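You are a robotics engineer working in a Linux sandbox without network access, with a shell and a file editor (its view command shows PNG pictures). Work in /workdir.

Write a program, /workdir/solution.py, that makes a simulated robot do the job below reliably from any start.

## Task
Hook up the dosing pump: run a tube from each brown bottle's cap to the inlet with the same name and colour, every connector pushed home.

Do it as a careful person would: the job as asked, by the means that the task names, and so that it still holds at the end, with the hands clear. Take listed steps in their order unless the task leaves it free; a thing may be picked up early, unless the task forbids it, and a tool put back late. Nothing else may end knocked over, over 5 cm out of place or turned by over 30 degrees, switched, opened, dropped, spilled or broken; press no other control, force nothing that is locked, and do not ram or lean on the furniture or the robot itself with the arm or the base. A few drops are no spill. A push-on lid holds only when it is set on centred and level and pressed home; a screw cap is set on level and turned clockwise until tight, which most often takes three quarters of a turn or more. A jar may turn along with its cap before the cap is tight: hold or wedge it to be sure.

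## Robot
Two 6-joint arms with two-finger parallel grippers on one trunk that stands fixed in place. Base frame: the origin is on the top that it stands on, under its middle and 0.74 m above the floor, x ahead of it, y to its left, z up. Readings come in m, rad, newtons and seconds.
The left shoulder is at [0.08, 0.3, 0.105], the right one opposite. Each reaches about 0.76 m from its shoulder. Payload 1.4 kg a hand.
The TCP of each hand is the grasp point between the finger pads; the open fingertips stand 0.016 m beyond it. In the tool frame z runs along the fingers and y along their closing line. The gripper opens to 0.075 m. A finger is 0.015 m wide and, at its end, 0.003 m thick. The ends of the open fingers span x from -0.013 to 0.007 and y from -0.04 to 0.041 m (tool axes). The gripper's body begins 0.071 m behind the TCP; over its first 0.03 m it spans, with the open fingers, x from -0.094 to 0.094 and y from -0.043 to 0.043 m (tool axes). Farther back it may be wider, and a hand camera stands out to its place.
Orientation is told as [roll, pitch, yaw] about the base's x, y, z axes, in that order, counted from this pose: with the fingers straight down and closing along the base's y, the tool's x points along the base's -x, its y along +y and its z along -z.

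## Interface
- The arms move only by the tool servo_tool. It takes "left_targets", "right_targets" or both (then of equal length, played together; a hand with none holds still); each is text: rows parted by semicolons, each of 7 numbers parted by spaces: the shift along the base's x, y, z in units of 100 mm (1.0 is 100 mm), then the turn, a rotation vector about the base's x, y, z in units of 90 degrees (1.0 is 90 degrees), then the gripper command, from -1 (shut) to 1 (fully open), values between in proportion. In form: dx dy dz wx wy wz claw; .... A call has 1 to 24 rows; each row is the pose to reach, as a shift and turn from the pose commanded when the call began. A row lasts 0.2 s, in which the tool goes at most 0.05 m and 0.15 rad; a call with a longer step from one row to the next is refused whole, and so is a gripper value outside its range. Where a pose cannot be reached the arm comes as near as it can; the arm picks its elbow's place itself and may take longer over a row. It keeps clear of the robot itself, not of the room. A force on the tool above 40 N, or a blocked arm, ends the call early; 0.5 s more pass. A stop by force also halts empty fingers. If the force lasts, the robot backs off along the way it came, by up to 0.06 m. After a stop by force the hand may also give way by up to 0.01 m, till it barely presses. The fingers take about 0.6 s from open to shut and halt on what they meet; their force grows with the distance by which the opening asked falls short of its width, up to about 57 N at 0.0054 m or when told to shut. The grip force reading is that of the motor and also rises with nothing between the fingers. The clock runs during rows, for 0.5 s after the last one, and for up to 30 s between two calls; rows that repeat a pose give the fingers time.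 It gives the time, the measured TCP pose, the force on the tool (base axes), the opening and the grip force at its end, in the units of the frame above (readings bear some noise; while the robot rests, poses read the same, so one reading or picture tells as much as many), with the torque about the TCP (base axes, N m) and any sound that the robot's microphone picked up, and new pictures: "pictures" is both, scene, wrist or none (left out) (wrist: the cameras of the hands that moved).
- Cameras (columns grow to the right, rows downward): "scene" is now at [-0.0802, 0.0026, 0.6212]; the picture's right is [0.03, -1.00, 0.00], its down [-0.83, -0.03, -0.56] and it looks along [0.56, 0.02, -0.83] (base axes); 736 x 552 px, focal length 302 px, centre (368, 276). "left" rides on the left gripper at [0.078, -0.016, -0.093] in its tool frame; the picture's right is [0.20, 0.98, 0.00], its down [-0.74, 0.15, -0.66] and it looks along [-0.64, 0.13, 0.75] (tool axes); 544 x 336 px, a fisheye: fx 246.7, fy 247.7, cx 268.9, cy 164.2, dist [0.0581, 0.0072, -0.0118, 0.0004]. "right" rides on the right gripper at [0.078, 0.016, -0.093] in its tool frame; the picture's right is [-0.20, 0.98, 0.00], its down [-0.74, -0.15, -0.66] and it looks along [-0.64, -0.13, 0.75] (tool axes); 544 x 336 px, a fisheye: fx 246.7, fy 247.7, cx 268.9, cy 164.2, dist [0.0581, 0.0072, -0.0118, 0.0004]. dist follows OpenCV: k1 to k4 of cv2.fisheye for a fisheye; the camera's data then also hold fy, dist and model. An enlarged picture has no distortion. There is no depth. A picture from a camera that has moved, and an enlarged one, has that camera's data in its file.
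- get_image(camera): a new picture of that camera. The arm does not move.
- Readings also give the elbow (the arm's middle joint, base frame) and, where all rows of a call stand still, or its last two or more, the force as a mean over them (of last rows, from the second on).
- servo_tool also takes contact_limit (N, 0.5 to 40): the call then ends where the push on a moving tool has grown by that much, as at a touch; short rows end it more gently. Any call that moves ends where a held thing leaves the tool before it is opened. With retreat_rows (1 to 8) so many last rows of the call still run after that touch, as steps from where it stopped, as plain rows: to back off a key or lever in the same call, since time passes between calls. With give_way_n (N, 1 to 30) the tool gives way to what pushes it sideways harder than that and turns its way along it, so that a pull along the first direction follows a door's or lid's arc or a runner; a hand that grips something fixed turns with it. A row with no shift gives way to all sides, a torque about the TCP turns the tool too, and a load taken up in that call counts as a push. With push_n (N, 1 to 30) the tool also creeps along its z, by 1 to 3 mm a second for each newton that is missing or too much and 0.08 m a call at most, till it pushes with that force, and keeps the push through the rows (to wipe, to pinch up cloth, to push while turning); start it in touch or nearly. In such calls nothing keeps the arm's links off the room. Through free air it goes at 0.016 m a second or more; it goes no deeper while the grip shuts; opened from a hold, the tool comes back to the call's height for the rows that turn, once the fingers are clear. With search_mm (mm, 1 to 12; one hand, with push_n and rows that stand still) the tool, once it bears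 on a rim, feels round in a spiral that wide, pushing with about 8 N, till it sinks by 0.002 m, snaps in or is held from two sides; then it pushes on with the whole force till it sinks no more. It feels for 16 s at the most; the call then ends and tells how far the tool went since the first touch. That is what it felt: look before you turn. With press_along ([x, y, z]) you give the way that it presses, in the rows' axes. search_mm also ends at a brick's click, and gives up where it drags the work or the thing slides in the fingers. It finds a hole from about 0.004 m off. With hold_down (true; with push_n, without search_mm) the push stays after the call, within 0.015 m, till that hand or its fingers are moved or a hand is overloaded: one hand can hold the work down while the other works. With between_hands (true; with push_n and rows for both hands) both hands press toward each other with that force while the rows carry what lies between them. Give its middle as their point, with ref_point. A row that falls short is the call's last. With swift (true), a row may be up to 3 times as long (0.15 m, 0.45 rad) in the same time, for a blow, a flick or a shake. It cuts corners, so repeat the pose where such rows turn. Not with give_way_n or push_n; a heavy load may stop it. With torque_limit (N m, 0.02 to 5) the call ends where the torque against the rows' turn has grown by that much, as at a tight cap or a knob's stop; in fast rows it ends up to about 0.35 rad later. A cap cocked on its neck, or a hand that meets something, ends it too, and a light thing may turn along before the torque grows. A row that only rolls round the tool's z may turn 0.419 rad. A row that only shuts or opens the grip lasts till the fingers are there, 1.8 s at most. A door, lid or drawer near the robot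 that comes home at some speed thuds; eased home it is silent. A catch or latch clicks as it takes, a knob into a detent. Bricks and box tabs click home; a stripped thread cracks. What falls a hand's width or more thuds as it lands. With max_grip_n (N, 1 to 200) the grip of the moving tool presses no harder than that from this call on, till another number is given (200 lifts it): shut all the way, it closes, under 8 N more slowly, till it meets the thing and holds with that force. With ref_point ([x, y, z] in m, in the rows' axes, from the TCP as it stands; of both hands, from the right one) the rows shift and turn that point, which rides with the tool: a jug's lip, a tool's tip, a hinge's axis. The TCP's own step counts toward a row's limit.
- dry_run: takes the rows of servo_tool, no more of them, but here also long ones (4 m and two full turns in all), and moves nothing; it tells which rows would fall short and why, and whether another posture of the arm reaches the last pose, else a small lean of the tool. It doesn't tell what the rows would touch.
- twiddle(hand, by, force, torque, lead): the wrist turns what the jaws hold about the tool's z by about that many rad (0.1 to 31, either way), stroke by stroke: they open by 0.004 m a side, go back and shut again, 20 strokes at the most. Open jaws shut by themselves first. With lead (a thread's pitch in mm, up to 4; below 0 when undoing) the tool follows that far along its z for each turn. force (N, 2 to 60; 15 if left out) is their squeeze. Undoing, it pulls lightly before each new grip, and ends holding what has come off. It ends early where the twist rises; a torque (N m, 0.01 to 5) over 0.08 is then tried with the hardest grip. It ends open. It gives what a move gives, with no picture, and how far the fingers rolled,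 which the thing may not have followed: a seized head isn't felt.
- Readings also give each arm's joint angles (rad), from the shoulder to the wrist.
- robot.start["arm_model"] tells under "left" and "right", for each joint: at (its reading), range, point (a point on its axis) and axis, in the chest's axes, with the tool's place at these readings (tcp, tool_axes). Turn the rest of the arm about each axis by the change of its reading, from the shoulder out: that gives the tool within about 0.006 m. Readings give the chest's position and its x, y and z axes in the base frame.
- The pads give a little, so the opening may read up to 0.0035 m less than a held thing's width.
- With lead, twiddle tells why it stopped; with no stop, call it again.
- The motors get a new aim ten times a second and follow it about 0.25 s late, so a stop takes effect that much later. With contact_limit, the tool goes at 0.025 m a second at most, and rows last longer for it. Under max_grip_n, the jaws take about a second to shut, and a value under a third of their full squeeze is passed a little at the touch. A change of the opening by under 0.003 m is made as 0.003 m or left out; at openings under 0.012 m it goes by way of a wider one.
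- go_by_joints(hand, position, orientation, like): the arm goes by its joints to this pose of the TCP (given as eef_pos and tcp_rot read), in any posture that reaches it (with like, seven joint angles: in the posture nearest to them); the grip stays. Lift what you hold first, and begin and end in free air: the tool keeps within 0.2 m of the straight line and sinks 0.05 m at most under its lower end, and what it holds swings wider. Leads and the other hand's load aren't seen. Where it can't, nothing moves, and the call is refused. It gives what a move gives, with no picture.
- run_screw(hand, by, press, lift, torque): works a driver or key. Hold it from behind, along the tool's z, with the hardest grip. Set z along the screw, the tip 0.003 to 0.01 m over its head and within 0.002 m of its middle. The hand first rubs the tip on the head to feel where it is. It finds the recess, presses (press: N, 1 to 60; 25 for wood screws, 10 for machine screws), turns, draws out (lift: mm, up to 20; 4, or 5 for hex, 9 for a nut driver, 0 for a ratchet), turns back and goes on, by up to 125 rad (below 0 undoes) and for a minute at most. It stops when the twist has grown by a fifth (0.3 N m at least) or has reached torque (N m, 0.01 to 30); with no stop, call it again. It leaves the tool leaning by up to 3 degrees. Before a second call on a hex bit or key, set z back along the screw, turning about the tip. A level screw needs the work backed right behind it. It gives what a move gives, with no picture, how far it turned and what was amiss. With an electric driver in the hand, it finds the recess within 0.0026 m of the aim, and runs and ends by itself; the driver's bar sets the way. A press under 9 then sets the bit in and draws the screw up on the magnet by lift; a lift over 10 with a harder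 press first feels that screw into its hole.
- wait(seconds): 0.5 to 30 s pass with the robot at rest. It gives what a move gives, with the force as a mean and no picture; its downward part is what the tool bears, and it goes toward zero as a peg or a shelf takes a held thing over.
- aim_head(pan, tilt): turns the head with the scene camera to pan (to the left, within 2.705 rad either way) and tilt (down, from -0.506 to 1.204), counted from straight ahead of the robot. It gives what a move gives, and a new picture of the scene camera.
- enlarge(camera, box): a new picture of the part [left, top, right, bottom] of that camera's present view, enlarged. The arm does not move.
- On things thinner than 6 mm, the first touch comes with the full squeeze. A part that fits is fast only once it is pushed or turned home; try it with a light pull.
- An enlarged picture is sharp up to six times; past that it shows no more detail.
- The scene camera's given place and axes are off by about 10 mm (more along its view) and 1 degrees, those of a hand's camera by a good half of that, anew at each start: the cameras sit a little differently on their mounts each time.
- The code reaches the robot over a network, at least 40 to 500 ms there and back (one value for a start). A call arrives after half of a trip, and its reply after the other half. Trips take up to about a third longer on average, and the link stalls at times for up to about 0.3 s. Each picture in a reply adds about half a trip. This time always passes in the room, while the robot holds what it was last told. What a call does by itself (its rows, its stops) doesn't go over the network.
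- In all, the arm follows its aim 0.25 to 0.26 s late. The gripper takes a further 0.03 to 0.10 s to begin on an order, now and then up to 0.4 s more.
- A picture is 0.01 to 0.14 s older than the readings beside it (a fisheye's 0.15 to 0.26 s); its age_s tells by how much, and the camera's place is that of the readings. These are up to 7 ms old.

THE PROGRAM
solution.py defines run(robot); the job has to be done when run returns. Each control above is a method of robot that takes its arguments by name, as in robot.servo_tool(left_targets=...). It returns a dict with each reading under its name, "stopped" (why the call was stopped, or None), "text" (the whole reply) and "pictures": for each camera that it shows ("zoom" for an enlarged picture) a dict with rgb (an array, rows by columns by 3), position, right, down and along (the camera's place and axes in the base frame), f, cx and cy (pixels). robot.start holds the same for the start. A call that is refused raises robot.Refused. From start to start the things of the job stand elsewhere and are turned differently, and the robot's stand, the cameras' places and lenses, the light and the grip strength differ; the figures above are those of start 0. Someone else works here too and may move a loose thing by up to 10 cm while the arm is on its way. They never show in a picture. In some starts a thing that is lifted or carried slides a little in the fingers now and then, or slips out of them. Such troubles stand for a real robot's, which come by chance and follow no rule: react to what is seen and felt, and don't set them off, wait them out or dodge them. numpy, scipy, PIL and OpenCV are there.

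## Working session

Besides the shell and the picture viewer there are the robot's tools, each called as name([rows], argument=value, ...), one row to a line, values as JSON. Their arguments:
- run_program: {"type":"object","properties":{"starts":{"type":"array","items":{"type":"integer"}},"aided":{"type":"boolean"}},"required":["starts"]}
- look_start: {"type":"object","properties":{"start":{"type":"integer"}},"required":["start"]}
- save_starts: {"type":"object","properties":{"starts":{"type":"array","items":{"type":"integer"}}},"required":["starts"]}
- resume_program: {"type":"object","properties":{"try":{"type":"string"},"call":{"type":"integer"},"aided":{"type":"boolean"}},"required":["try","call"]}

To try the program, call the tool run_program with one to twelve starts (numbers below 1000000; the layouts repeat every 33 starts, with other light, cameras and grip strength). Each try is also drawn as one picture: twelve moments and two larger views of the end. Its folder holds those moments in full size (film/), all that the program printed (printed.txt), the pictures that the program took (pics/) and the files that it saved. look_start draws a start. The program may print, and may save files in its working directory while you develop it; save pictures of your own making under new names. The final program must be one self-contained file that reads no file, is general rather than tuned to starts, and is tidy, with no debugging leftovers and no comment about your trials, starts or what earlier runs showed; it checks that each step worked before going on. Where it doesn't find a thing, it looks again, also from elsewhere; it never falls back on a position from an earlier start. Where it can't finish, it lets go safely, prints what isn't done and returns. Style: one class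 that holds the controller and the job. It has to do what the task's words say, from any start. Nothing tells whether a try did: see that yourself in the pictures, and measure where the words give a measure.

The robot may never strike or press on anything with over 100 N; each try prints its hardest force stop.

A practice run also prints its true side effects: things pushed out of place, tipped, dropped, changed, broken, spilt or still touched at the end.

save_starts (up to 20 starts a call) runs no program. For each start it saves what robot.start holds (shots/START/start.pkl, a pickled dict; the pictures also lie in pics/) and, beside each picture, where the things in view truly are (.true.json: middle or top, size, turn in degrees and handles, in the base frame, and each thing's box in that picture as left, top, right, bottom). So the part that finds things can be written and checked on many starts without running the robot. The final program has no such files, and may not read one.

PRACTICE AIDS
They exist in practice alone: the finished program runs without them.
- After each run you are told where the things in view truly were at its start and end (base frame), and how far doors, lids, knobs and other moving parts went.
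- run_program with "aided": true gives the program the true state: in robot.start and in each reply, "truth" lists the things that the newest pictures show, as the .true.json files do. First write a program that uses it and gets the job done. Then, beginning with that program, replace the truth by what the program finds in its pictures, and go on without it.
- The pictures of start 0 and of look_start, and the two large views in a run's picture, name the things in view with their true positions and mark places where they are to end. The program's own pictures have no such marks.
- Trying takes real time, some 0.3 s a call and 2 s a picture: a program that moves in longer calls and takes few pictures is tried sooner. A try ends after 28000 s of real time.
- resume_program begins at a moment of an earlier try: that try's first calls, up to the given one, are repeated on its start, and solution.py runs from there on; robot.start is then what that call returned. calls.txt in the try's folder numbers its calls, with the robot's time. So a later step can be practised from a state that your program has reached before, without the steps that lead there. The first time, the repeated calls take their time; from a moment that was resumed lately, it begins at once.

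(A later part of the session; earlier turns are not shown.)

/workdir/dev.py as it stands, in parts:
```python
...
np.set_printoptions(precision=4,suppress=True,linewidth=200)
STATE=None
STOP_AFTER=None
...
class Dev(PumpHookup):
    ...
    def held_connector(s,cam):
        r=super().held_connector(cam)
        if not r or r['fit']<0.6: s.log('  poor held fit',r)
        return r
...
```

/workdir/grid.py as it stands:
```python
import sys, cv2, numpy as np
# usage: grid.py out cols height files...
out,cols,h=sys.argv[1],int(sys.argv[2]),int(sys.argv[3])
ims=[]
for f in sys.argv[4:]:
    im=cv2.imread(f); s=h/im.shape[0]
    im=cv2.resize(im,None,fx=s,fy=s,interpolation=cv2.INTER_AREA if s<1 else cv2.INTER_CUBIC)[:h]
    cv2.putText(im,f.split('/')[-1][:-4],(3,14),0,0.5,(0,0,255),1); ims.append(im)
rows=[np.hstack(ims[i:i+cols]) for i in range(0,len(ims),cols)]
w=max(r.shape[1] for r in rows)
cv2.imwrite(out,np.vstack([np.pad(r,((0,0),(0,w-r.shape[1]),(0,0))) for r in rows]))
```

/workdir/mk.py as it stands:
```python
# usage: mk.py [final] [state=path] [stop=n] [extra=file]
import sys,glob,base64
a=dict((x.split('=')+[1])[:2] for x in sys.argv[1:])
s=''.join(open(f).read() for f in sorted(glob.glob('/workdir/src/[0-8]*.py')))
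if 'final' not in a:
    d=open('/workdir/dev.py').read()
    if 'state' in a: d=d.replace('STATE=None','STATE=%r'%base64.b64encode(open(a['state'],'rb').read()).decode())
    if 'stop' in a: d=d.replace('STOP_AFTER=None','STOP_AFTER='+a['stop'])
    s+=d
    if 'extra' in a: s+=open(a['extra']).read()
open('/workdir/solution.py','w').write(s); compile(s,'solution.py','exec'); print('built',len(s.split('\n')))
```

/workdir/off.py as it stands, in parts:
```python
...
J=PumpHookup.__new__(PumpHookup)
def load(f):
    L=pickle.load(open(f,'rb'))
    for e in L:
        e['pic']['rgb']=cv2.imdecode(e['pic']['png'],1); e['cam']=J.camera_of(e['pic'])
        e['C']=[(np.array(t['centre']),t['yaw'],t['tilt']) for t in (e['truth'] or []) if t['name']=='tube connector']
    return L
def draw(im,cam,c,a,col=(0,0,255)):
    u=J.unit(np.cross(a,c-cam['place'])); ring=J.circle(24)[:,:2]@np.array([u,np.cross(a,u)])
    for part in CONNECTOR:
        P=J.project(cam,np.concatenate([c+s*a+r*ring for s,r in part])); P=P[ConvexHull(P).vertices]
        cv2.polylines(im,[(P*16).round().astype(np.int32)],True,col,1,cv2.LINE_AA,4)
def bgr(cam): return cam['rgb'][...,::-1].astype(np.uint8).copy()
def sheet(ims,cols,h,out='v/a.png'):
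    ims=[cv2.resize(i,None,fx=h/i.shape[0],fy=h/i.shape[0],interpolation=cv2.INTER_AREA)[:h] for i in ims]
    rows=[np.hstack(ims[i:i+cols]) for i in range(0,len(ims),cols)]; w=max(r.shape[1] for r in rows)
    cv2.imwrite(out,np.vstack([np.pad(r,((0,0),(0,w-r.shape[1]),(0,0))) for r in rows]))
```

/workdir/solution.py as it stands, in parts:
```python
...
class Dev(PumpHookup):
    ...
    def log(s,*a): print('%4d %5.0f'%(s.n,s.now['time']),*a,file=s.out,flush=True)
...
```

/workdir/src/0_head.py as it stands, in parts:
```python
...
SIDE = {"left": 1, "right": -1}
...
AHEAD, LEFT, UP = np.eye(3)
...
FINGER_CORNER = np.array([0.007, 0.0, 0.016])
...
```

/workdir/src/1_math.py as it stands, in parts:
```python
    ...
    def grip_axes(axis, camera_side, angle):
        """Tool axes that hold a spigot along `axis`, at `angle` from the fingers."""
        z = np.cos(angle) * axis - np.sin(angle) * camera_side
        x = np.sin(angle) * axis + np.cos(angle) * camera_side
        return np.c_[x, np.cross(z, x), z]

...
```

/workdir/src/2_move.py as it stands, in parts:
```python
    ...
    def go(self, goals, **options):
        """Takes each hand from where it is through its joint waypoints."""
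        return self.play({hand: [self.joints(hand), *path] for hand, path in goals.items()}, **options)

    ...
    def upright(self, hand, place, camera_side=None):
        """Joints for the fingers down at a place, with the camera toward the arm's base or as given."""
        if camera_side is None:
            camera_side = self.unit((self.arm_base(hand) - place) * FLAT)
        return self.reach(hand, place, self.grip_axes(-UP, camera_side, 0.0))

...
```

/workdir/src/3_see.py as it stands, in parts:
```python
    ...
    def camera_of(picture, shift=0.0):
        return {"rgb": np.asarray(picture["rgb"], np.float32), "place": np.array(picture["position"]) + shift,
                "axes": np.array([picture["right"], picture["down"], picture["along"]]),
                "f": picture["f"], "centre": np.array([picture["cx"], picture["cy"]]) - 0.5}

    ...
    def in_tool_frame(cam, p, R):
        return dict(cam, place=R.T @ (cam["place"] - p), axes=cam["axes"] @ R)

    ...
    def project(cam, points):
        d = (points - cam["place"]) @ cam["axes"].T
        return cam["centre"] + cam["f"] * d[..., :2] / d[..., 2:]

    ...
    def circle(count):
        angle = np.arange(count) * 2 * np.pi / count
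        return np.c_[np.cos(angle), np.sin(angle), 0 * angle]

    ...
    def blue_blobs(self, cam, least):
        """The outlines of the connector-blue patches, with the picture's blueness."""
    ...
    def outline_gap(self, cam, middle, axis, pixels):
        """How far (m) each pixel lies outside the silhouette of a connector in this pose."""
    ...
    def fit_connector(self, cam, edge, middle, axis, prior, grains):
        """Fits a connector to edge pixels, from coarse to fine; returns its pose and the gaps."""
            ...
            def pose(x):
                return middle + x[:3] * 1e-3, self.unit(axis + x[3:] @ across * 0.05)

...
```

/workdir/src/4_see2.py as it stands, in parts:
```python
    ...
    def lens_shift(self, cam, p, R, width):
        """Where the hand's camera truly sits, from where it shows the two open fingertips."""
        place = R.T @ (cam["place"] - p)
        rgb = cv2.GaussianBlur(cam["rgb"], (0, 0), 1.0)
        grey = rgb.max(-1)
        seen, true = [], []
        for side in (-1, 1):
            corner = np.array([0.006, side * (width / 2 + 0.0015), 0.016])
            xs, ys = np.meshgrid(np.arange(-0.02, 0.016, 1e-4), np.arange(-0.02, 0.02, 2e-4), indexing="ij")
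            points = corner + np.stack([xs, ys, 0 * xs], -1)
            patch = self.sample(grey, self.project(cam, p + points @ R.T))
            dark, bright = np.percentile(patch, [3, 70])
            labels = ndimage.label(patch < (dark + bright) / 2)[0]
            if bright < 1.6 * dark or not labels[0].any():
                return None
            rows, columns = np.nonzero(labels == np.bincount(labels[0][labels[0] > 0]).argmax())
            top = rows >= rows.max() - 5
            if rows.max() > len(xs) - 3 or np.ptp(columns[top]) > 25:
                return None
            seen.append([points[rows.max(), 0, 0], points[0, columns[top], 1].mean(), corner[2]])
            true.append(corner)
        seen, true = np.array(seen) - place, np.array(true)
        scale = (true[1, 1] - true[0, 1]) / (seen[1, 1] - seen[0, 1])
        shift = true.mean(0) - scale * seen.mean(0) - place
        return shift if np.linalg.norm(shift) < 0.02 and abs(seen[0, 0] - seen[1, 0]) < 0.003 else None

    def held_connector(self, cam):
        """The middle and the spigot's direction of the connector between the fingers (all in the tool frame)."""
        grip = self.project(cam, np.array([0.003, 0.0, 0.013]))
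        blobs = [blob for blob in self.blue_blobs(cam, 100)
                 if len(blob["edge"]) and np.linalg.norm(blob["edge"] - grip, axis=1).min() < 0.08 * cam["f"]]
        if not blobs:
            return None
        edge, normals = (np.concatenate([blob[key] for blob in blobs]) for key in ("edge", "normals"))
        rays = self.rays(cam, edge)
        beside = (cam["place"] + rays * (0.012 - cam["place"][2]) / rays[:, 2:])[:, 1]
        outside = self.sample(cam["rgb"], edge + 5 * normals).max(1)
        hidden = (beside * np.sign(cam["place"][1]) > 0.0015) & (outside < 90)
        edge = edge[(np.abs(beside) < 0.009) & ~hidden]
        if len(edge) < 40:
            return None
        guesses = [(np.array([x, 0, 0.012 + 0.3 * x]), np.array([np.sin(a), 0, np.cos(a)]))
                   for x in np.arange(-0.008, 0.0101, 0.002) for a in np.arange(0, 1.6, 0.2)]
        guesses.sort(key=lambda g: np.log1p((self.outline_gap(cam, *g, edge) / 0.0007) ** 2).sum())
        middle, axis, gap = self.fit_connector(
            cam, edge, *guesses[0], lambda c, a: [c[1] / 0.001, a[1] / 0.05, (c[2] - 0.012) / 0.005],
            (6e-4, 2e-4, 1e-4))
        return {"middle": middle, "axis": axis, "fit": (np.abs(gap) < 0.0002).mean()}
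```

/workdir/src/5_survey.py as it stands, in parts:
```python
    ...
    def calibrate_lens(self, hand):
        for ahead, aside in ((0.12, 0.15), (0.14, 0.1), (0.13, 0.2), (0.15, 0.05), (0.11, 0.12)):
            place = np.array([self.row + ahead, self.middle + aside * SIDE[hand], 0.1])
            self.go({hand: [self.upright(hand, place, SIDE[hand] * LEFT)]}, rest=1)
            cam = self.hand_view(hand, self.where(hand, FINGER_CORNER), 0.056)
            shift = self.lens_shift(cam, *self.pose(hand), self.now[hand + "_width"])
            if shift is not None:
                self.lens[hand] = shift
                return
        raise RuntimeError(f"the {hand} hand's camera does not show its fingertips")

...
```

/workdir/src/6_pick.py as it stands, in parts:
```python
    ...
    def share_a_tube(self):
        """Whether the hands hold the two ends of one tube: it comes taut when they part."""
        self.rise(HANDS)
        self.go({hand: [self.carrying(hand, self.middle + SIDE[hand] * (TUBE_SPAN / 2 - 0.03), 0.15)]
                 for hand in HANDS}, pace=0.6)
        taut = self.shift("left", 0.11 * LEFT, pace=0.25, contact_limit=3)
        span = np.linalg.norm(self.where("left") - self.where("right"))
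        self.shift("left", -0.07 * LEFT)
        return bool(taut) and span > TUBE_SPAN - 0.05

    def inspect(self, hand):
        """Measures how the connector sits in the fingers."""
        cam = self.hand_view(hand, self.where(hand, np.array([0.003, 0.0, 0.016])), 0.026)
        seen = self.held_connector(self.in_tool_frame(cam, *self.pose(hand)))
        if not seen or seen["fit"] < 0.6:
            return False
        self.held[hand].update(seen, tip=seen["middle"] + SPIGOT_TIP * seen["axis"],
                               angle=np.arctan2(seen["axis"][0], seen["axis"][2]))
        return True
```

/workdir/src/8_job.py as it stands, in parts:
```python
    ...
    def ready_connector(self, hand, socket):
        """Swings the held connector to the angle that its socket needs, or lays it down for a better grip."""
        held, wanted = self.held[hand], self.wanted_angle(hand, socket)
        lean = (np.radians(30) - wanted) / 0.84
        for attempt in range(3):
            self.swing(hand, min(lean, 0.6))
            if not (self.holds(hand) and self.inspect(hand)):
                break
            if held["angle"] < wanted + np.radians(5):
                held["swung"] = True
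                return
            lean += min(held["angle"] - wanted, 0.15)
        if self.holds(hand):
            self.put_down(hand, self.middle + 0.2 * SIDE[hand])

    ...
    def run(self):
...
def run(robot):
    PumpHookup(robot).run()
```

run_program(starts=[0], aided=true)

```text
start 0: the program ran to its end; ended at 23 s after 17 calls; force stops 0; side effects: none; picture: runs/035_start0/film.png
truly, at the start (base frame, m): feed tube middle [0.398, 0.099, 0.003]; tube connector middle [0.41, -0.148, 0.006], turned 3.0 degrees; tube connector middle [0.387, 0.345, 0.006], turned -177.0 degrees; feed tube middle [0.255, -0.028, 0.004]; tube connector middle [0.269, -0.275, 0.006], turned 2.0 degrees; tube connector middle [0.227, 0.217, 0.006], turned -170.0 degrees; feed tube middle [0.317, 0.08, 0.003]; tube connector middle [0.321, -0.167, 0.006], turned 1.0 degrees; tube connector middle [0.312, 0.327, 0.006], turned -179.0 degrees; feed tube middle [0.251, 0.049, 0.003]; tube connector middle [0.232, -0.197, 0.006], turned -5.0 degrees; tube connector middle [0.271, 0.295, 0.006], turned 176.0 degrees; catch bottle middle [0.3, -0.383, 0.046], turned 90.0 degrees; catch bottle middle [0.3, -0.467, 0.046], turned 90.0 degrees; marine feed bottle middle [0.175, 0.295, 0.055], turned 90.0 degrees; black divider middle [0.395, 0.525, 0.03], turned 90.0 degrees
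truly, at the end (base frame, m): feed tube middle [0.398, 0.099, 0.003]; tube connector middle [0.41, -0.148, 0.006], turned 3.0 degrees; tube connector middle [0.387, 0.345, 0.006], turned -177.0 degrees; feed tube middle [0.255, -0.028, 0.004]; tube connector middle [0.269, -0.275, 0.006], turned 2.0 degrees; tube connector middle [0.227, 0.217, 0.006], turned -170.0 degrees; feed tube middle [0.317, 0.08, 0.003]; tube connector middle [0.321, -0.167, 0.006], turned 1.0 degrees; tube connector middle [0.312, 0.327, 0.006], turned -179.0 degrees; feed tube middle [0.251, 0.049, 0.003]; tube connector middle [0.271, 0.295, 0.006], turned 176.0 degrees; scent card middle [0.275, 0.525, 0.033], turned 90.0 degrees; yellow divider middle [0.305, 0.525, 0.03], turned 90.0 degrees; yellow divider middle [0.335, 0.525, 0.03], turned 90.0 degrees; black divider middle [0.365, 0.525, 0.03], turned 90.0 degrees; divider rack middle [0.335, 0.525, 0.011], turned 90.0 degrees
giving up: the left hand's camera does not show its fingertips
not done: 4 of the four tubes are not hooked up
```

```bash
cd /workdir && cat > lg.sh <<'E'
#!/bin/bash
# lg.sh run-prefix [from-line]
cd /workdir; cut -c1-${W:-230} runs/$1*/log.txt | tail -n +${2:-1}
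E
cat > zs.py <<'E'
# zs.py rundir first last [cols] [height]: sheet of the zooms between two picture numbers
import sys,glob,os,subprocess
d=glob.glob('/workdir/runs/'+sys.argv[1]+'*')[0]; a,b=int(sys.argv[2]),int(sys.argv[3])
f=[x for x in sorted(glob.glob(d+'/pics/*.png')) if a<=int(os.path.basename(x).split('_')[0])<=b]
subprocess.run(['python3','/workdir/grid.py','/workdir/v/a.png',sys.argv[4] if len(sys.argv)>4 else '5',sys.argv[5] if len(sys.argv)>5 else '300']+f); print(len(f))
E
chmod +x lg.sh; ./lg.sh 035; ls runs/035_start0/pics/*.png | xargs -n1 basename | tr '\n' ' '; python3 zs.py 035 5 30
```

```text
   6     4 survey *(266.0 306.6)83/1.0 *(308.4 338.7)88/1.0 *(383.5 355.5)89/1.0 (213.7 -176.7)-65/0.5 *(249.8 -265.1)-87/1.0 *(304.0 -158.8)-89/1.0 *(392.1 -141.1)-87/1.0
  16    17 SAY giving up: the left hand's camera does not show its fingertips
  17    23 SAY not done: 4 of the four tubes are not hooked up
000_left.png 000_right.png 000_scene.png 002_scene.png 003_zoom.png 004_zoom.png 005_zoom.png 006_zoom.png 009_zoom.png 011_zoom.png 013_zoom.png 016_zoom.png 018_zoom.png 7
```

View /workdir/v/a.png

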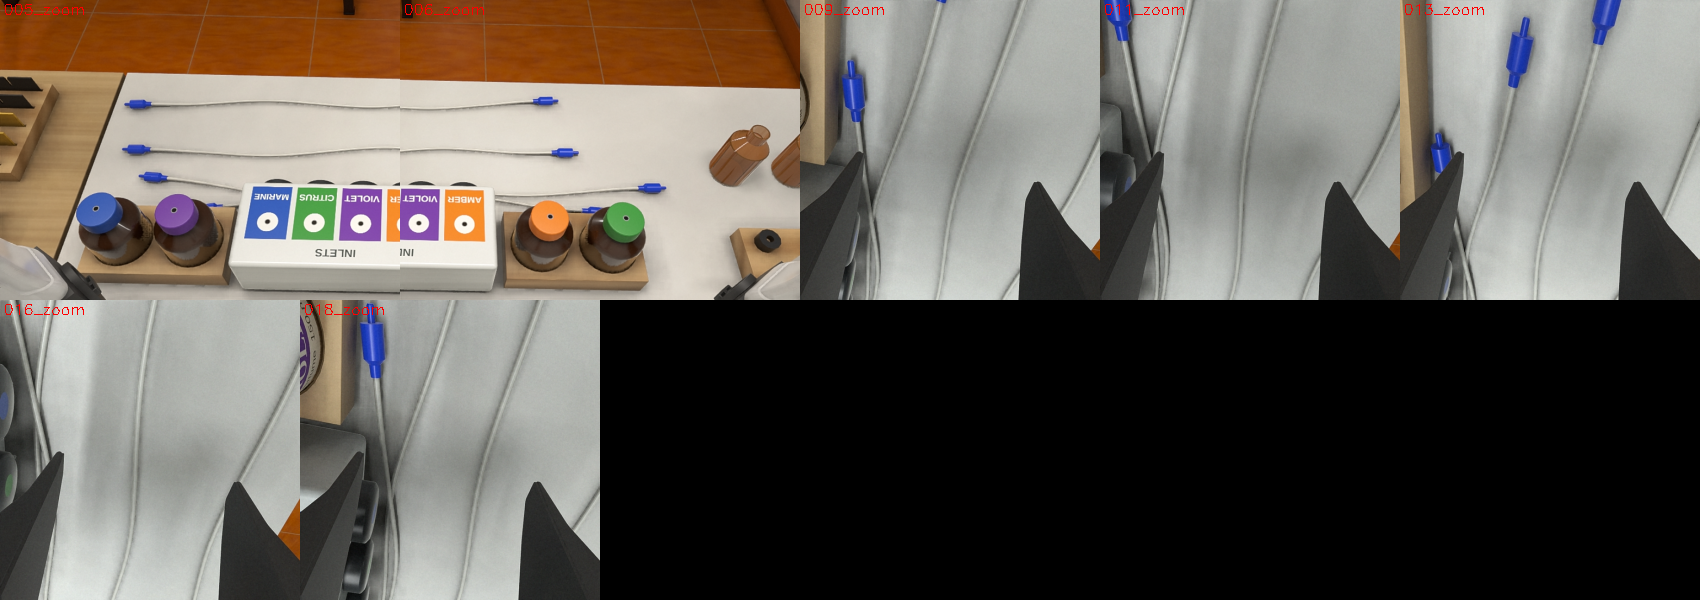

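```bash
cd /workdir && python3 - <<'E'
s=open('dev.py').read()
s=s.replace('''        s.n+=1
''','''        s.n+=1
        if control=='enlarge':
            h=k['camera']; ZOOMS.append(dict(n=s.n,h=h,pose=None if h=='scene' else s.pose(h),lens=s.lens.get(h),width=s.now.get(h+'_width'),caller=[f.name for f in traceback.extract_stack() if f.name in ('sight','inspect','pick','survey','calibrate_lens','find_sockets')][-1:],pic={a:b for a,b in r['pictures']['zoom'].items() if a!='rgb'},truth=r.get('truth')))
            pickle.dump(ZOOMS,open('zooms.pkl','wb'))
''').replace("STATE=None","ZOOMS=[]\nSTATE=None")
open('dev.py','w').write(s)
s=open('off.py').read()
s+='''def zooms(run):
    d=glob.glob('/workdir/runs/'+run+'*')[0]; Z=pickle.load(open(d+'/zooms.pkl','rb'))
    F=sorted(glob.glob(d+'/pics/*_zoom.png'),key=lambda f:int(f.split('/')[-1].split('_')[0]))[-len(Z):]
    for z,f in zip(Z,F): z['file']=f
    return Z
def zcam(z,lens=True):
    pic=dict(z['pic'],rgb=cv2.imread(z['file'])[...,::-1])
    return J.camera_of(pic,z['pose'][1]@z['lens'] if z['pose'] and lens else 0.0)
'''
open('off.py','w').write(s)
s=open('src/4_see2.py').read()
old=s[s.index("            dark, bright = np.percentile"):s.index("            rows, columns = np.nonzero")]
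new='''            dark, bright = np.percentile(patch, [3, 70])
            labels = ndimage.label(ndimage.binary_opening(patch < 0.6 * dark + 0.4 * bright, np.ones((3, 3))))[0]
            if bright < 1.6 * dark or not labels[0].any():
                return None
'''
s=s.replace(old,new)
open('src/4_see2.py','w').write(s)
s=open('src/5_survey.py').read()
s=s.replace("((0.12, 0.15), (0.14, 0.1), (0.13, 0.2), (0.15, 0.05), (0.11, 0.12))","((0.16, 0.15), (0.18, 0.12), (0.14, 0.2), (0.17, 0.08), (0.19, 0.18))").replace("self.middle + aside * SIDE[hand], 0.1])","self.middle + aside * SIDE[hand], 0.07])")
s=s.replace("self.go({hand: [self.upright(hand, place, SIDE[hand] * LEFT)]}, rest=1)","self.go({hand: [self.upright(hand, place + z * UP, SIDE[hand] * LEFT) for z in (0.05, 0.0)]}, rest=1)")
open('src/5_survey.py','w').write(s)
E
cat > /tmp/t.py <<'E'
from off import *
import json
for n in (9,11,13,16,18):
    d=json.load(open('runs/035_start0/pics/%03d_zoom.json'%n)); print(d.keys()) if n==9 else 0
    d['rgb']=cv2.imread('runs/035_start0/pics/%03d_zoom.png'%n)[...,::-1]
    cam=J.camera_of(d); R=J.grip_axes(-UP,LEFT,0); p=cam['place']-R@[0.078,-0.016,-0.093]
    print(J.lens_shift(cam,p,R,0.075))
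for f in sorted(glob.glob('runs/034*/log.pkl')):
    for e in load(f):
        if e['tag']=='open': print(J.lens_shift(e['cam'],e['p'],e['R'],e['width']))
E
PYTHONPATH=. python3 /tmp/t.py
```

```text
Traceback (most recent call last):
  File "/tmp/t.py", line 1, in <module>
    from off import *
  File "/workdir/off.py", line 1, in <module>
    import pickle,glob,cv2,numpy as np,time
ModuleNotFoundError: No module named 'cv2'
```

```bash
cd /workdir && cp /tmp/t.py tt.py && python3 tt.py
```

```text
dict_keys(['position', 'right', 'down', 'along', 'f', 'cx', 'cy', 'age_s'])
None
None
None
None
[ 0.0034 -0.0032 -0.0071]
[ 0.0091 -0.0034 -0.0044]
[ 0.0019 -0.0026  0.0121]
[-0.0032  0.004   0.0034]
[-0.0057 -0.0008  0.0018]
[ 0.0064 -0.0023 -0.0111]
[0.0017 0.0048 0.0006]
[ 0.0031  0.0012 -0.0011]
[-0.0006  0.0045  0.0018]
```

```bash
cd /workdir && python3 mk.py stop=6
```

```text
built 1153
```

run_program(starts=[0], aided=true)

```text
start 0: the program ran to its end; ended at 293 s after 173 calls; force stops 0; side effects: feed tube a is still touched; feed tube b is still touched; picture: runs/036_start0/film.png
truly, at the start (base frame, m): feed tube middle [0.398, 0.099, 0.003]; tube connector middle [0.41, -0.148, 0.006], turned 3.0 degrees; tube connector middle [0.387, 0.345, 0.006], turned -177.0 degrees; feed tube middle [0.255, -0.028, 0.004]; tube connector middle [0.269, -0.275, 0.006], turned 2.0 degrees; tube connector middle [0.227, 0.217, 0.006], turned -170.0 degrees; feed tube middle [0.317, 0.08, 0.003]; tube connector middle [0.321, -0.167, 0.006], turned 1.0 degrees; tube connector middle [0.312, 0.327, 0.006], turned -179.0 degrees; feed tube middle [0.251, 0.049, 0.003]; tube connector middle [0.232, -0.197, 0.006], turned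 -5.0 degrees; tube connector middle [0.271, 0.295, 0.006], turned 176.0 degrees; catch bottle middle [0.3, -0.383, 0.046], turned 90.0 degrees; catch bottle middle [0.3, -0.467, 0.046], turned 90.0 degrees; marine feed bottle middle [0.175, 0.295, 0.055], turned 90.0 degrees; black divider middle [0.395, 0.525, 0.03], turned 90.0 degrees
truly, at the end (base frame, m): feed tube middle [0.398, 0.099, 0.003]; tube connector middle [0.41, -0.148, 0.006], turned 3.0 degrees; tube connector middle [0.387, 0.345, 0.006], turned -177.0 degrees; feed tube middle [0.331, 0.038, 0.09]; tube connector middle [0.339, -0.175, 0.129], turned 5.0 degrees; tube connector middle [0.338, 0.252, 0.135], turned -178.0 degrees; feed tube middle [0.315, 0.081, 0.003]; tube connector middle [0.321, -0.166, 0.006], turned 1.0 degrees; tube connector middle [0.302, 0.328, 0.006], turned -176.0 degrees; feed tube middle [0.252, 0.049, 0.003]; tube connector middle [0.232, -0.198, 0.006], turned -5.0 degrees; tube connector middle [0.271, 0.295, 0.006], turned 176.0 degrees; citrus feed bottle middle [0.175, -0.195, 0.055], turned 90.0 degrees; amber feed bottle middle [0.175, -0.115, 0.055], turned 90.0 degrees; violet feed bottle middle [0.175, 0.215, 0.055], turned 90.0 degrees; marine feed bottle middle [0.175, 0.295, 0.055], turned 90.0 degrees
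stopped early
```

```bash
cd /workdir && ./lg.sh 036
```

```text
   6     4 survey *(266.0 306.6)83/1.0 *(308.4 338.7)88/1.0 *(383.5 355.5)89/1.0 (213.7 -176.7)-65/0.5 *(249.8 -265.1)-87/1.0 *(304.0 -158.8)-89/1.0 *(392.1 -141.1)-87/1.0
  11    16   sight left cap guess (172.5 308.1 104.0) ('(3.7 -22.3 1.2)', array([-1.4,  0.2]))
  12    16   sight left cap guess (170.6 225.8 104.0) ('(5.7 -17.5 4.9)', array([-0.4,  3.5]))
  19    26 lane left (219.3 263.1 0.4) bias (4.7 -19.9 0.4) lens (5.6 -3.4 -5.4)
  26    41   sight right cap guess (162.5 -108.0 104.0) ('(13.9 -10.9 2.6)', array([2.5, 1.1]))
  27    41   sight right cap guess (160.6 -188.0 104.0) ('(18.9 -9.5 2.5)', array([1.8, 2.5]))
  34    53 lane right (220.9 -174.2 -0.0) bias (16.4 -10.2 -0.0) lens (2.9 1.6 1.4)
  36    57 pairs [('(162.5 -108.0 104.0)', '(165.8 -18.1 78.0)', 27), ('(170.6 225.8 104.0)', '(167.1 32.1 78.0)', -92), ('(160.6 -188.0 104.0)', '(168.2 82.2 78.0)', 122), ('(172.5 308.1 104.0)', '(169.6 133.0 78.0)', -136)]
  36    57 --- step 0
  38    57 survey (266.0 306.5)83/1.0 (308.2 339.4)86/1.0 (383.5 355.4)89/1.0 (213.7 -176.7)-65/0.5 (249.8 -265.1)-87/1.0 (304.0 -158.4)-89/1.0 (392.1 -141.1)-87/1.0
  38    57 pick right (249.8 -265.1 5.9) True score 0.0108 open 0.026
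  53    77   closing; apex off (3.7 3.1 -1.1) z 6.3 F [-0.3  0.4  0. ]
  55    80   -> True w 0.0102
  55    80 --- step 1
  57    82 survey (266.0 306.5)83/1.0 (308.2 339.4)87/1.0 (383.6 355.5)89/1.0 (213.7 -176.7)-65/0.5 (304.0 -158.4)-89/1.0 (392.1 -141.1)-87/1.0
  57    82 lay_out right
  63   102 survey (266.0 306.5)83/1.0 *(280.8 210.8)92/1.0 (308.2 339.5)86/0.9 (383.6 355.5)89/1.0 (213.7 -176.7)-65/0.5 (304.0 -158.4)-89/1.0 (392.1 -141.1)-87/1.0
  63   102 pick left (280.8 210.8 6.0) True score 0.0096 open 0.030
  72   115   closing; apex off (0.4 1.3 2.2) z -1.8 F [-0.1 -0.2  0.3]
  74   118   -> True w 0.01
  77   124   span 0.466 [-0.1  1.2 -0.3] [ 0.1  0.  -0.1]
  78   125 share True
  78   125 --- step 2
  78   125 swing left 0.21
  85   138     corner (11.8 -1.5 19.3) F [-0.6 -0.2 -1.2] w 0.01
  86   139     corner (12.1 -0.7 19.6) F [-0.3 -0.1  0.4] w 0.0108
  87   141     corner (5.7 -1.0 18.7) F [1.  0.2 1.9] w 0.011
  88   142     corner (-4.6 -0.9 21.4) F [5.9 0.2 3.8] w 0.0112
  89   144     corner (-4.8 -0.5 20.3) F [4.7 0.  4. ] w 0.0112
  90   146     corner (-5.4 -0.5 18.7) F [ 6.6 -0.6  3.9] w 0.0112
  91   147     corner (-4.3 -0.2 18.6) F [ 2.   0.3 -0.1] w 0.0104
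  94   150   poor held fit {'middle': array([-0.0037, -0.0009,  0.0187]), 'axis': array([ 0.9532, -0.1598,  0.2567]), 'fit': np.float64(0.5178571428571429)}
  94   150   inspect left False False w 0.0104
  94   150 put_down left
 100   163 --- step 3
 103   171 survey (266.0 306.4)83/0.9 *(291.5 308.1)138/1.0 (307.7 341.4)86/1.0 (383.6 355.5)89/1.0 (213.7 -176.7)-65/0.5 (304.0 -158.4)-89/1.0 (392.1 -141.1)-87/1.0
 103   171 pick left (291.5 308.1 6.2) True score 0.0120 open 0.022
 113   185   closing; apex off (-1.8 0.7 2.4) z -1.8 F [-1.   0.   0.8]
 115   188   -> True w 0.01
 118   195   span 0.464 [-0.6  0.5 -0.1] [-1.   0.1 -0.1]
 119   196 share True
 119   196 --- step 4
 119   196 swing left 0.21
 126   208     corner (13.7 0.1 18.8) F [-0.7  0.7 -0.5] w 0.01
 127   209     corner (13.7 -0.7 18.7) F [-0.6  0.6  0.6] w 0.011
 128   211     corner (4.7 0.9 20.8) F [2.  0.2 1.6] w 0.011
 129   213     corner (-4.2 0.8 22.3) F [ 5.9 -0.2  2. ] w 0.0112
 130   214     corner (-4.6 0.1 21.1) F [5.  0.1 2.5] w 0.0112
 131   216     corner (-5.0 1.1 19.8) F [ 5.9 -1.3  3.2] w 0.0112
 132   218     corner (-4.4 0.9 19.9) F [ 2.4 -0.1  2.3] w 0.0104
 135   220   poor held fit {'middle': array([-0.0011, -0.001 ,  0.0184]), 'axis': array([ 0.1802, -0.0001,  0.9836]), 'fit': np.float64(0.5884615384615385)}
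 135   220   inspect left False False w 0.0104
 135   220 put_down left
 141   233 --- step 5
 144   241 survey (266.0 306.5)83/1.0 (383.6 355.4)89/1.0 (213.7 -176.7)-65/0.5 (304.0 -158.4)-89/1.0 (392.1 -141.1)-87/1.0
 144   241 lay_out right
 150   261 survey (266.0 306.5)83/1.0 *(284.1 192.5)85/1.0 *(298.1 339.0)91/1.0 (383.5 355.4)89/1.0 (213.7 -176.7)-65/0.5 (304.0 -158.4)-89/1.0 (392.1 -141.1)-87/1.0
 152   263 survey (266.0 306.5)83/1.0 *(287.5 146.4)87/1.0 (298.1 339.1)91/1.0 (383.6 355.5)89/1.0 (213.7 -176.7)-65/0.5 (304.0 -158.4)-89/1.0 (392.1 -141.1)-87/1.0
 152   263 pick left (287.5 146.4 6.1) True score 0.0098 open 0.026
 167   282   closing; apex off (1.3 -0.6 2.7) z -1.2 F [-0.7  0.9  0.5]
 169   285   -> True w 0.01
 172   292   span 0.464 [-0.1  0.3  0. ] [0.5 1.  0.2]
 173   293 share True
 173   293 --- step 6
```

```bash
cd /workdir && cat > zv.py <<'E'
# zv.py run cols height sel...: sheet of zooms by call number (a-b ranges) or by caller name, with fits drawn
from off import *
import sys
Z=zooms(sys.argv[1]); ims=[]
def hit(z,s):
    if s[0].isdigit():
        a=[int(x) for x in s.split('-')]; return a[0]<=z['n']<=a[-1]
    return z['caller']==[s]
for z in Z:
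    if not any(hit(z,s) for s in sys.argv[4:]): continue
    cam=zcam(z); im=bgr(cam)
    if z['caller']==['inspect']:
        cam=J.in_tool_frame(cam,*z['pose']); r=J.held_connector(cam)
        if r: draw(im,cam,r['middle'],r['axis']); print(z['n'],(r['middle']*1e3).round(1),np.degrees(np.arctan2(r['axis'][0],r['axis'][2])).round(1),round(r['fit'],2))
    cv2.putText(im,'%d %s'%(z['n'],z['h']),(5,30),0,1,(0,0,255),2); ims.append(im)
sheet(ims,int(sys.argv[2]),int(sys.argv[3]))
E
python3 zv.py 036 4 400 38-53 inspect 11-12
```

```text
94 [-3.7 -0.9 18.7] 74.9 0.52
135 [-1.1 -1.  18.4] 10.4 0.59
```

View /workdir/v/a.png

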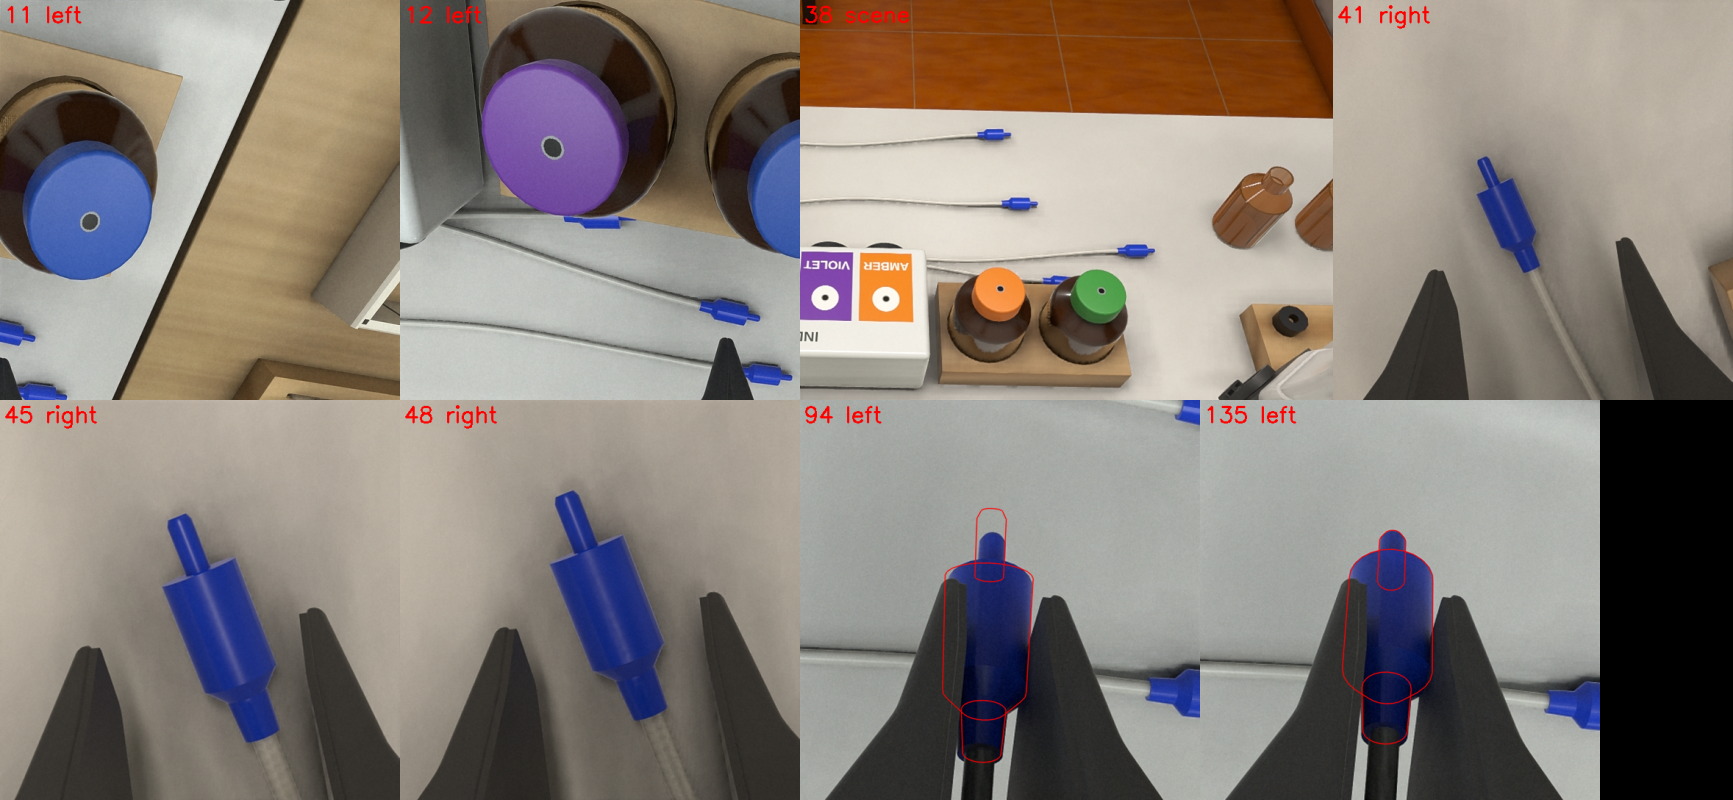

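```bash
cd /workdir && cat > tt.py <<'E'
from off import *
ims=[]
for z in zooms('036'):
    if z['caller']!=['inspect']: continue
    cam=J.in_tool_frame(zcam(z),*z['pose']); im=np.clip(255*(bgr(cam)/255)**0.5,0,255).astype(np.uint8)
    im=cv2.resize(im,None,fx=2,fy=2,interpolation=cv2.INTER_CUBIC)
    for b in J.blue_blobs(cam,100):
        for e in b['edge']: cv2.circle(im,tuple((e*2+0.5).round().astype(int).tolist()),1,(0,0,255),-1)
    for s in (-1,1):
        for P in ([0.007,s*0.0052,0.016],[-0.005,s*0.0052,0.016],[0.0075,s*0.0052,0.0],[0,s*0.0052,0.0]):
            cv2.circle(im,tuple((J.project(cam,np.array(P))*2).round().astype(int).tolist()),3,(0,255,0),-1)
    ims.append(im[250:1088,250:850])
sheet(ims,3,838)
E
python3 tt.py
```

```text
(no output)
```

View /workdir/v/a.png

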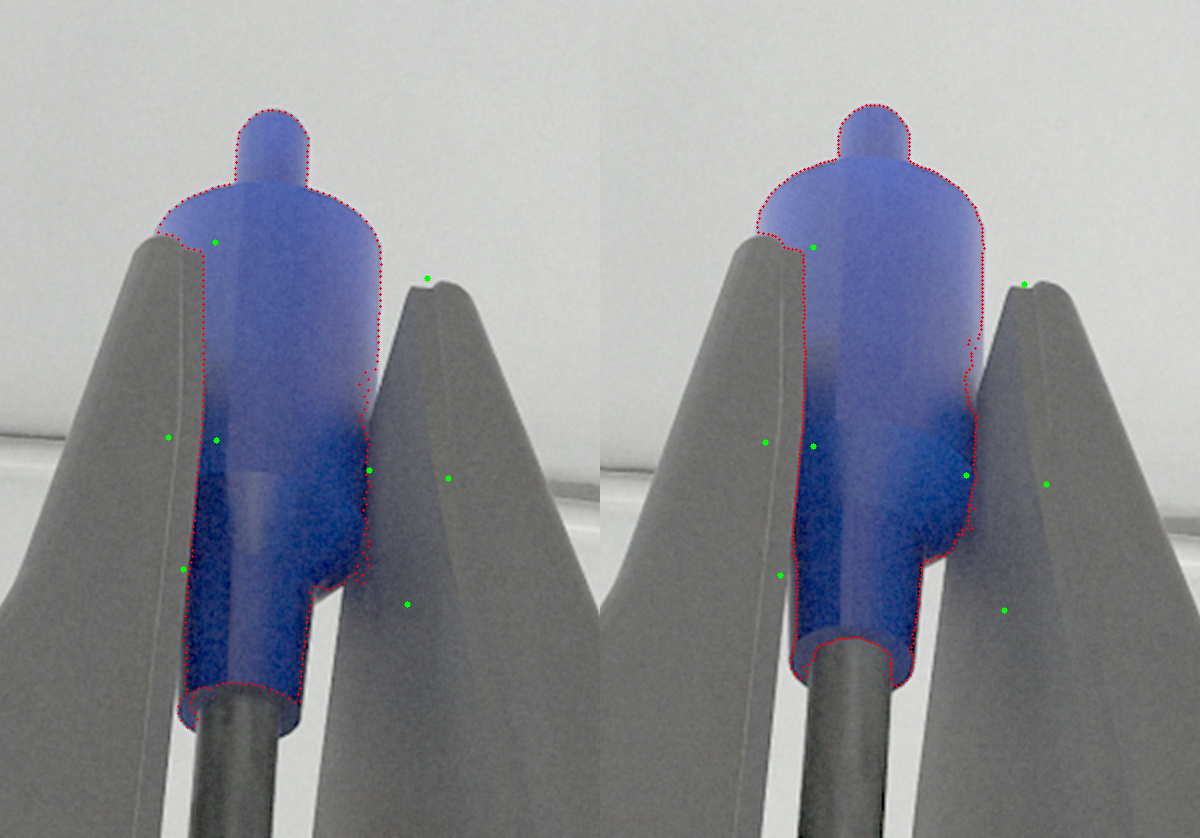

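```bash
cd /workdir && python3 - <<'E'
s=open('src/4_see2.py').read()
old=s[s.index("        edge, normals = (np.concatenate([blob[key]"):]
new='''        edge = np.concatenate([blob["edge"] for blob in blobs])
        rays = self.rays(cam, edge)
        at_tips = cam["place"] + rays * (FINGER_CORNER[2] - cam["place"][2]) / rays[:, 2:]
        behind_finger = (at_tips[:, 1] * np.sign(cam["place"][1]) > 0.0) & (at_tips[:, 0] < FINGER_CORNER[0] + 0.001)
        edge = edge[(np.abs(at_tips[:, 1]) < 0.011) & ~behind_finger]
        if len(edge) < 40:
            return None

        def misfit(gap, grain):
            return np.log1p((gap / grain) ** 2).sum()

        fits = []
        for angle in (0.1, 0.4, 0.7, 1.05):
            axis = np.array([np.sin(angle), 0.0, np.cos(angle)])
            middle = min((np.array([x, 0.0, 0.014]) for x in np.arange(-0.01, 0.0121, 0.001)),
                         key=lambda c: misfit(self.outline_gap(cam, c, axis, edge), 7e-4))
            fits.append(self.fit_connector(cam, edge, middle, axis,
                                           lambda c, a: [c[1] / 0.001, a[1] / 0.05, (c[2] - 0.014) / 0.004],
                                           (6e-4, 2e-4, 1e-4)))
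        middle, axis, gap = min(fits, key=lambda fit: misfit(fit[2], 1e-4))
        return {"middle": middle, "axis": axis, "fit": (np.abs(gap) < 0.0002).mean()}

'''
s=s.replace(old,new)
open('src/4_see2.py','w').write(s)
E
python3 zv.py 036 4 600 inspect; cat > tt.py <<'E'
from off import *
SH={}
for f in sorted(glob.glob('runs/034*/log.pkl')):
    L=load(f)
    for e in L:
        if e['tag']=='open': SH[e['h']]=J.lens_shift(e['cam'],e['p'],e['R'],e['width'])
        if e['tag'] in('held','shut'):
            cam=J.in_tool_frame(J.camera_of(e['pic'],e['R']@SH[e['h']]),e['p'],e['R']); t=time.time(); r=J.held_connector(cam)
            print(f[5:16],e['tag'],e['h'],(r['middle']*1e3).round(1),np.degrees(np.arctan2(r['axis'][0],r['axis'][2])).round(1),np.degrees(r['axis'][1]).round(1),round(r['fit'],2),round(time.time()-t,2))
E
python3 tt.py
```

```text
94 [-1.2 -1.5 15.3] 15.8 0.69
135 [-0.5 -1.2 17.4] 10.3 0.62
034_start12 shut left [ 7.7 -0.8 12.7] 58.8 1.8 0.79 0.35
034_start12 shut right [ 5.8  0.8 13.8] 56.8 -0.2 0.9 0.33
034_start12 held left [ 7.7 -1.1 13.6] 58.8 2.2 0.84 0.33
034_start12 held right [ 5.3  0.4 14.3] 56.7 -0.5 0.89 0.31
034_start22 shut left [ 4.2 -0.1 12.1] 62.2 0.6 0.82 0.25
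034_start22 shut right [ 5.7  0.5 13.9] 62.0 0.4 0.74 0.33
034_start22 held left [ 3.9  1.5 12.1] 61.5 0.9 0.85 0.27
034_start22 held right [ 5.4  0.4 14.1] 62.2 -0.3 0.78 0.33
034_start26 shut left [ 4.  -0.3 13. ] 56.9 1.2 0.8 0.26
034_start26 shut right [ 4.1  0.2 14.4] 61.2 -0.3 0.79 0.27
034_start26 held left [ 2.8  0.5 13.3] 57.1 1.6 0.92 0.25
034_start26 held right [ 3.7  0.4 14.6] 58.0 -0.9 0.83 0.28
034_start5/ shut left [ 2.7 -0.7 15.9] 56.0 0.1 0.8 0.29
034_start5/ shut right [ 6.   0.4 13.9] 57.6 -0.8 0.83 0.27
034_start5/ held left [ 2.6  1.  15.8] 56.4 1.0 0.9 0.24
034_start5/ held right [ 5.7  0.7 13.6] 57.7 -1.4 0.85 0.29
```

View /workdir/v/a.png

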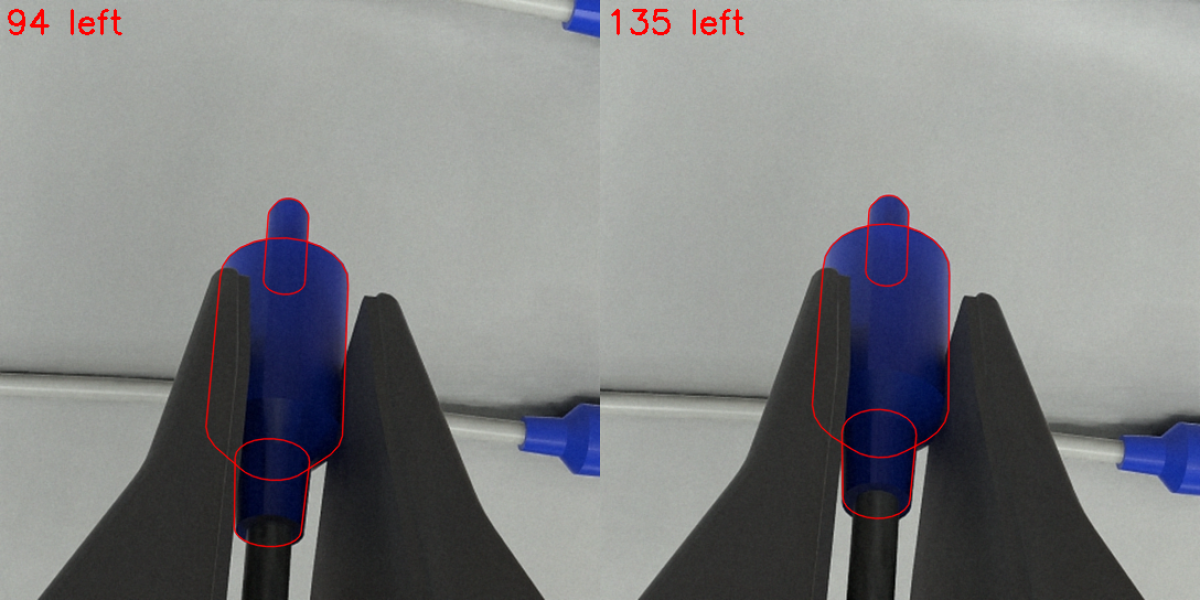

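```bash
cd /workdir && sed -i 's/if not seen or seen\["fit"\] < 0.6:/if not seen or seen["fit"] < 0.5:/; s/TUBE_SPAN \/ 2 - 0.03/TUBE_SPAN \/ 2 - 0.04/; s/span > TUBE_SPAN - 0.05/span > TUBE_SPAN - 0.06/; s/0.11 \* LEFT/0.12 * LEFT/' src/6_pick.py && sed -i 's/np.radians(30) - wanted/np.radians(26) - wanted/' src/7_plug.py && sed -i "s/r\['fit'\]<0.6/r['fit']<0.5/" dev.py && python3 mk.py
```

```text
built 1159
```

run_program(starts=[0], aided=true)

```text
start 0: the program ran to its end; ended at 890 s after 542 calls; force stops 0; side effects: none; picture: runs/037_start0/film.png
truly, at the start (base frame, m): feed tube middle [0.398, 0.099, 0.003]; tube connector middle [0.41, -0.148, 0.006], turned 3.0 degrees; tube connector middle [0.387, 0.345, 0.006], turned -177.0 degrees; feed tube middle [0.255, -0.028, 0.004]; tube connector middle [0.269, -0.275, 0.006], turned 2.0 degrees; tube connector middle [0.227, 0.217, 0.006], turned -170.0 degrees; feed tube middle [0.317, 0.08, 0.003]; tube connector middle [0.321, -0.167, 0.006], turned 1.0 degrees; tube connector middle [0.312, 0.327, 0.006], turned -179.0 degrees; feed tube middle [0.251, 0.049, 0.003]; tube connector middle [0.232, -0.197, 0.006], turned -5.0 degrees; tube connector middle [0.271, 0.295, 0.006], turned 176.0 degrees; catch bottle middle [0.3, -0.383, 0.046], turned 90.0 degrees; catch bottle middle [0.3, -0.467, 0.046], turned 90.0 degrees; marine feed bottle middle [0.175, 0.295, 0.055], turned 90.0 degrees; black divider middle [0.395, 0.525, 0.03], turned 90.0 degrees
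truly, at the end (base frame, m): feed tube middle [0.398, 0.099, 0.003]; tube connector middle [0.41, -0.148, 0.006], turned 3.0 degrees; tube connector middle [0.387, 0.345, 0.006], turned -177.0 degrees; feed tube middle [0.289, 0.022, 0.004]; tube connector middle [0.371, -0.205, 0.007], turned 16.0 degrees; tube connector middle [0.274, 0.264, 0.006], turned 171.0 degrees; feed tube middle [0.311, 0.094, 0.003]; tube connector middle [0.322, -0.153, 0.006], turned 3.0 degrees; tube connector middle [0.312, 0.34, 0.006], turned 177.0 degrees; feed tube middle [0.245, 0.05, 0.003]; tube connector middle [0.233, -0.197, 0.006], turned -5.0 degrees; tube connector middle [0.269, 0.295, 0.006], turned 169.0 degrees; scent card middle [0.275, 0.525, 0.033], turned 90.0 degrees; yellow divider middle [0.305, 0.525, 0.03], turned 90.0 degrees; yellow divider middle [0.335, 0.525, 0.03], turned 90.0 degrees; black divider middle [0.365, 0.525, 0.03], turned 90.0 degrees
the left hand did not get hold of one barrel
the left hand did not get hold of one barrel
the left hand did not get hold of one barrel
the left hand did not get hold of one barrel
the left hand did not get hold of one barrel
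the left hand did not get hold of one barrel
the left hand did not get hold of one barrel
the left hand did not get hold of one barrel
the left hand did not get hold of one barrel
the left hand did not get hold of one barrel
the left hand did not get hold of one barrel
the left hand did not get hold of one barrel
the left hand did not get hold of one barrel
the left hand did not get hold of one barrel
the left hand did not get hold of one barrel
the left hand did not get hold of one barrel
the left hand did not get hold of one barrel
the left hand did not get hold of one barrel
the left hand did not get hold of one barrel
the left hand did not get hold of one barrel
the left hand did not get hold of one barrel
the left hand did not get hold of one barrel
the left hand did not get hold of one barrel
giving up: a tube could not be hooked up
not done: 4 of the four tubes are not hooked up
```

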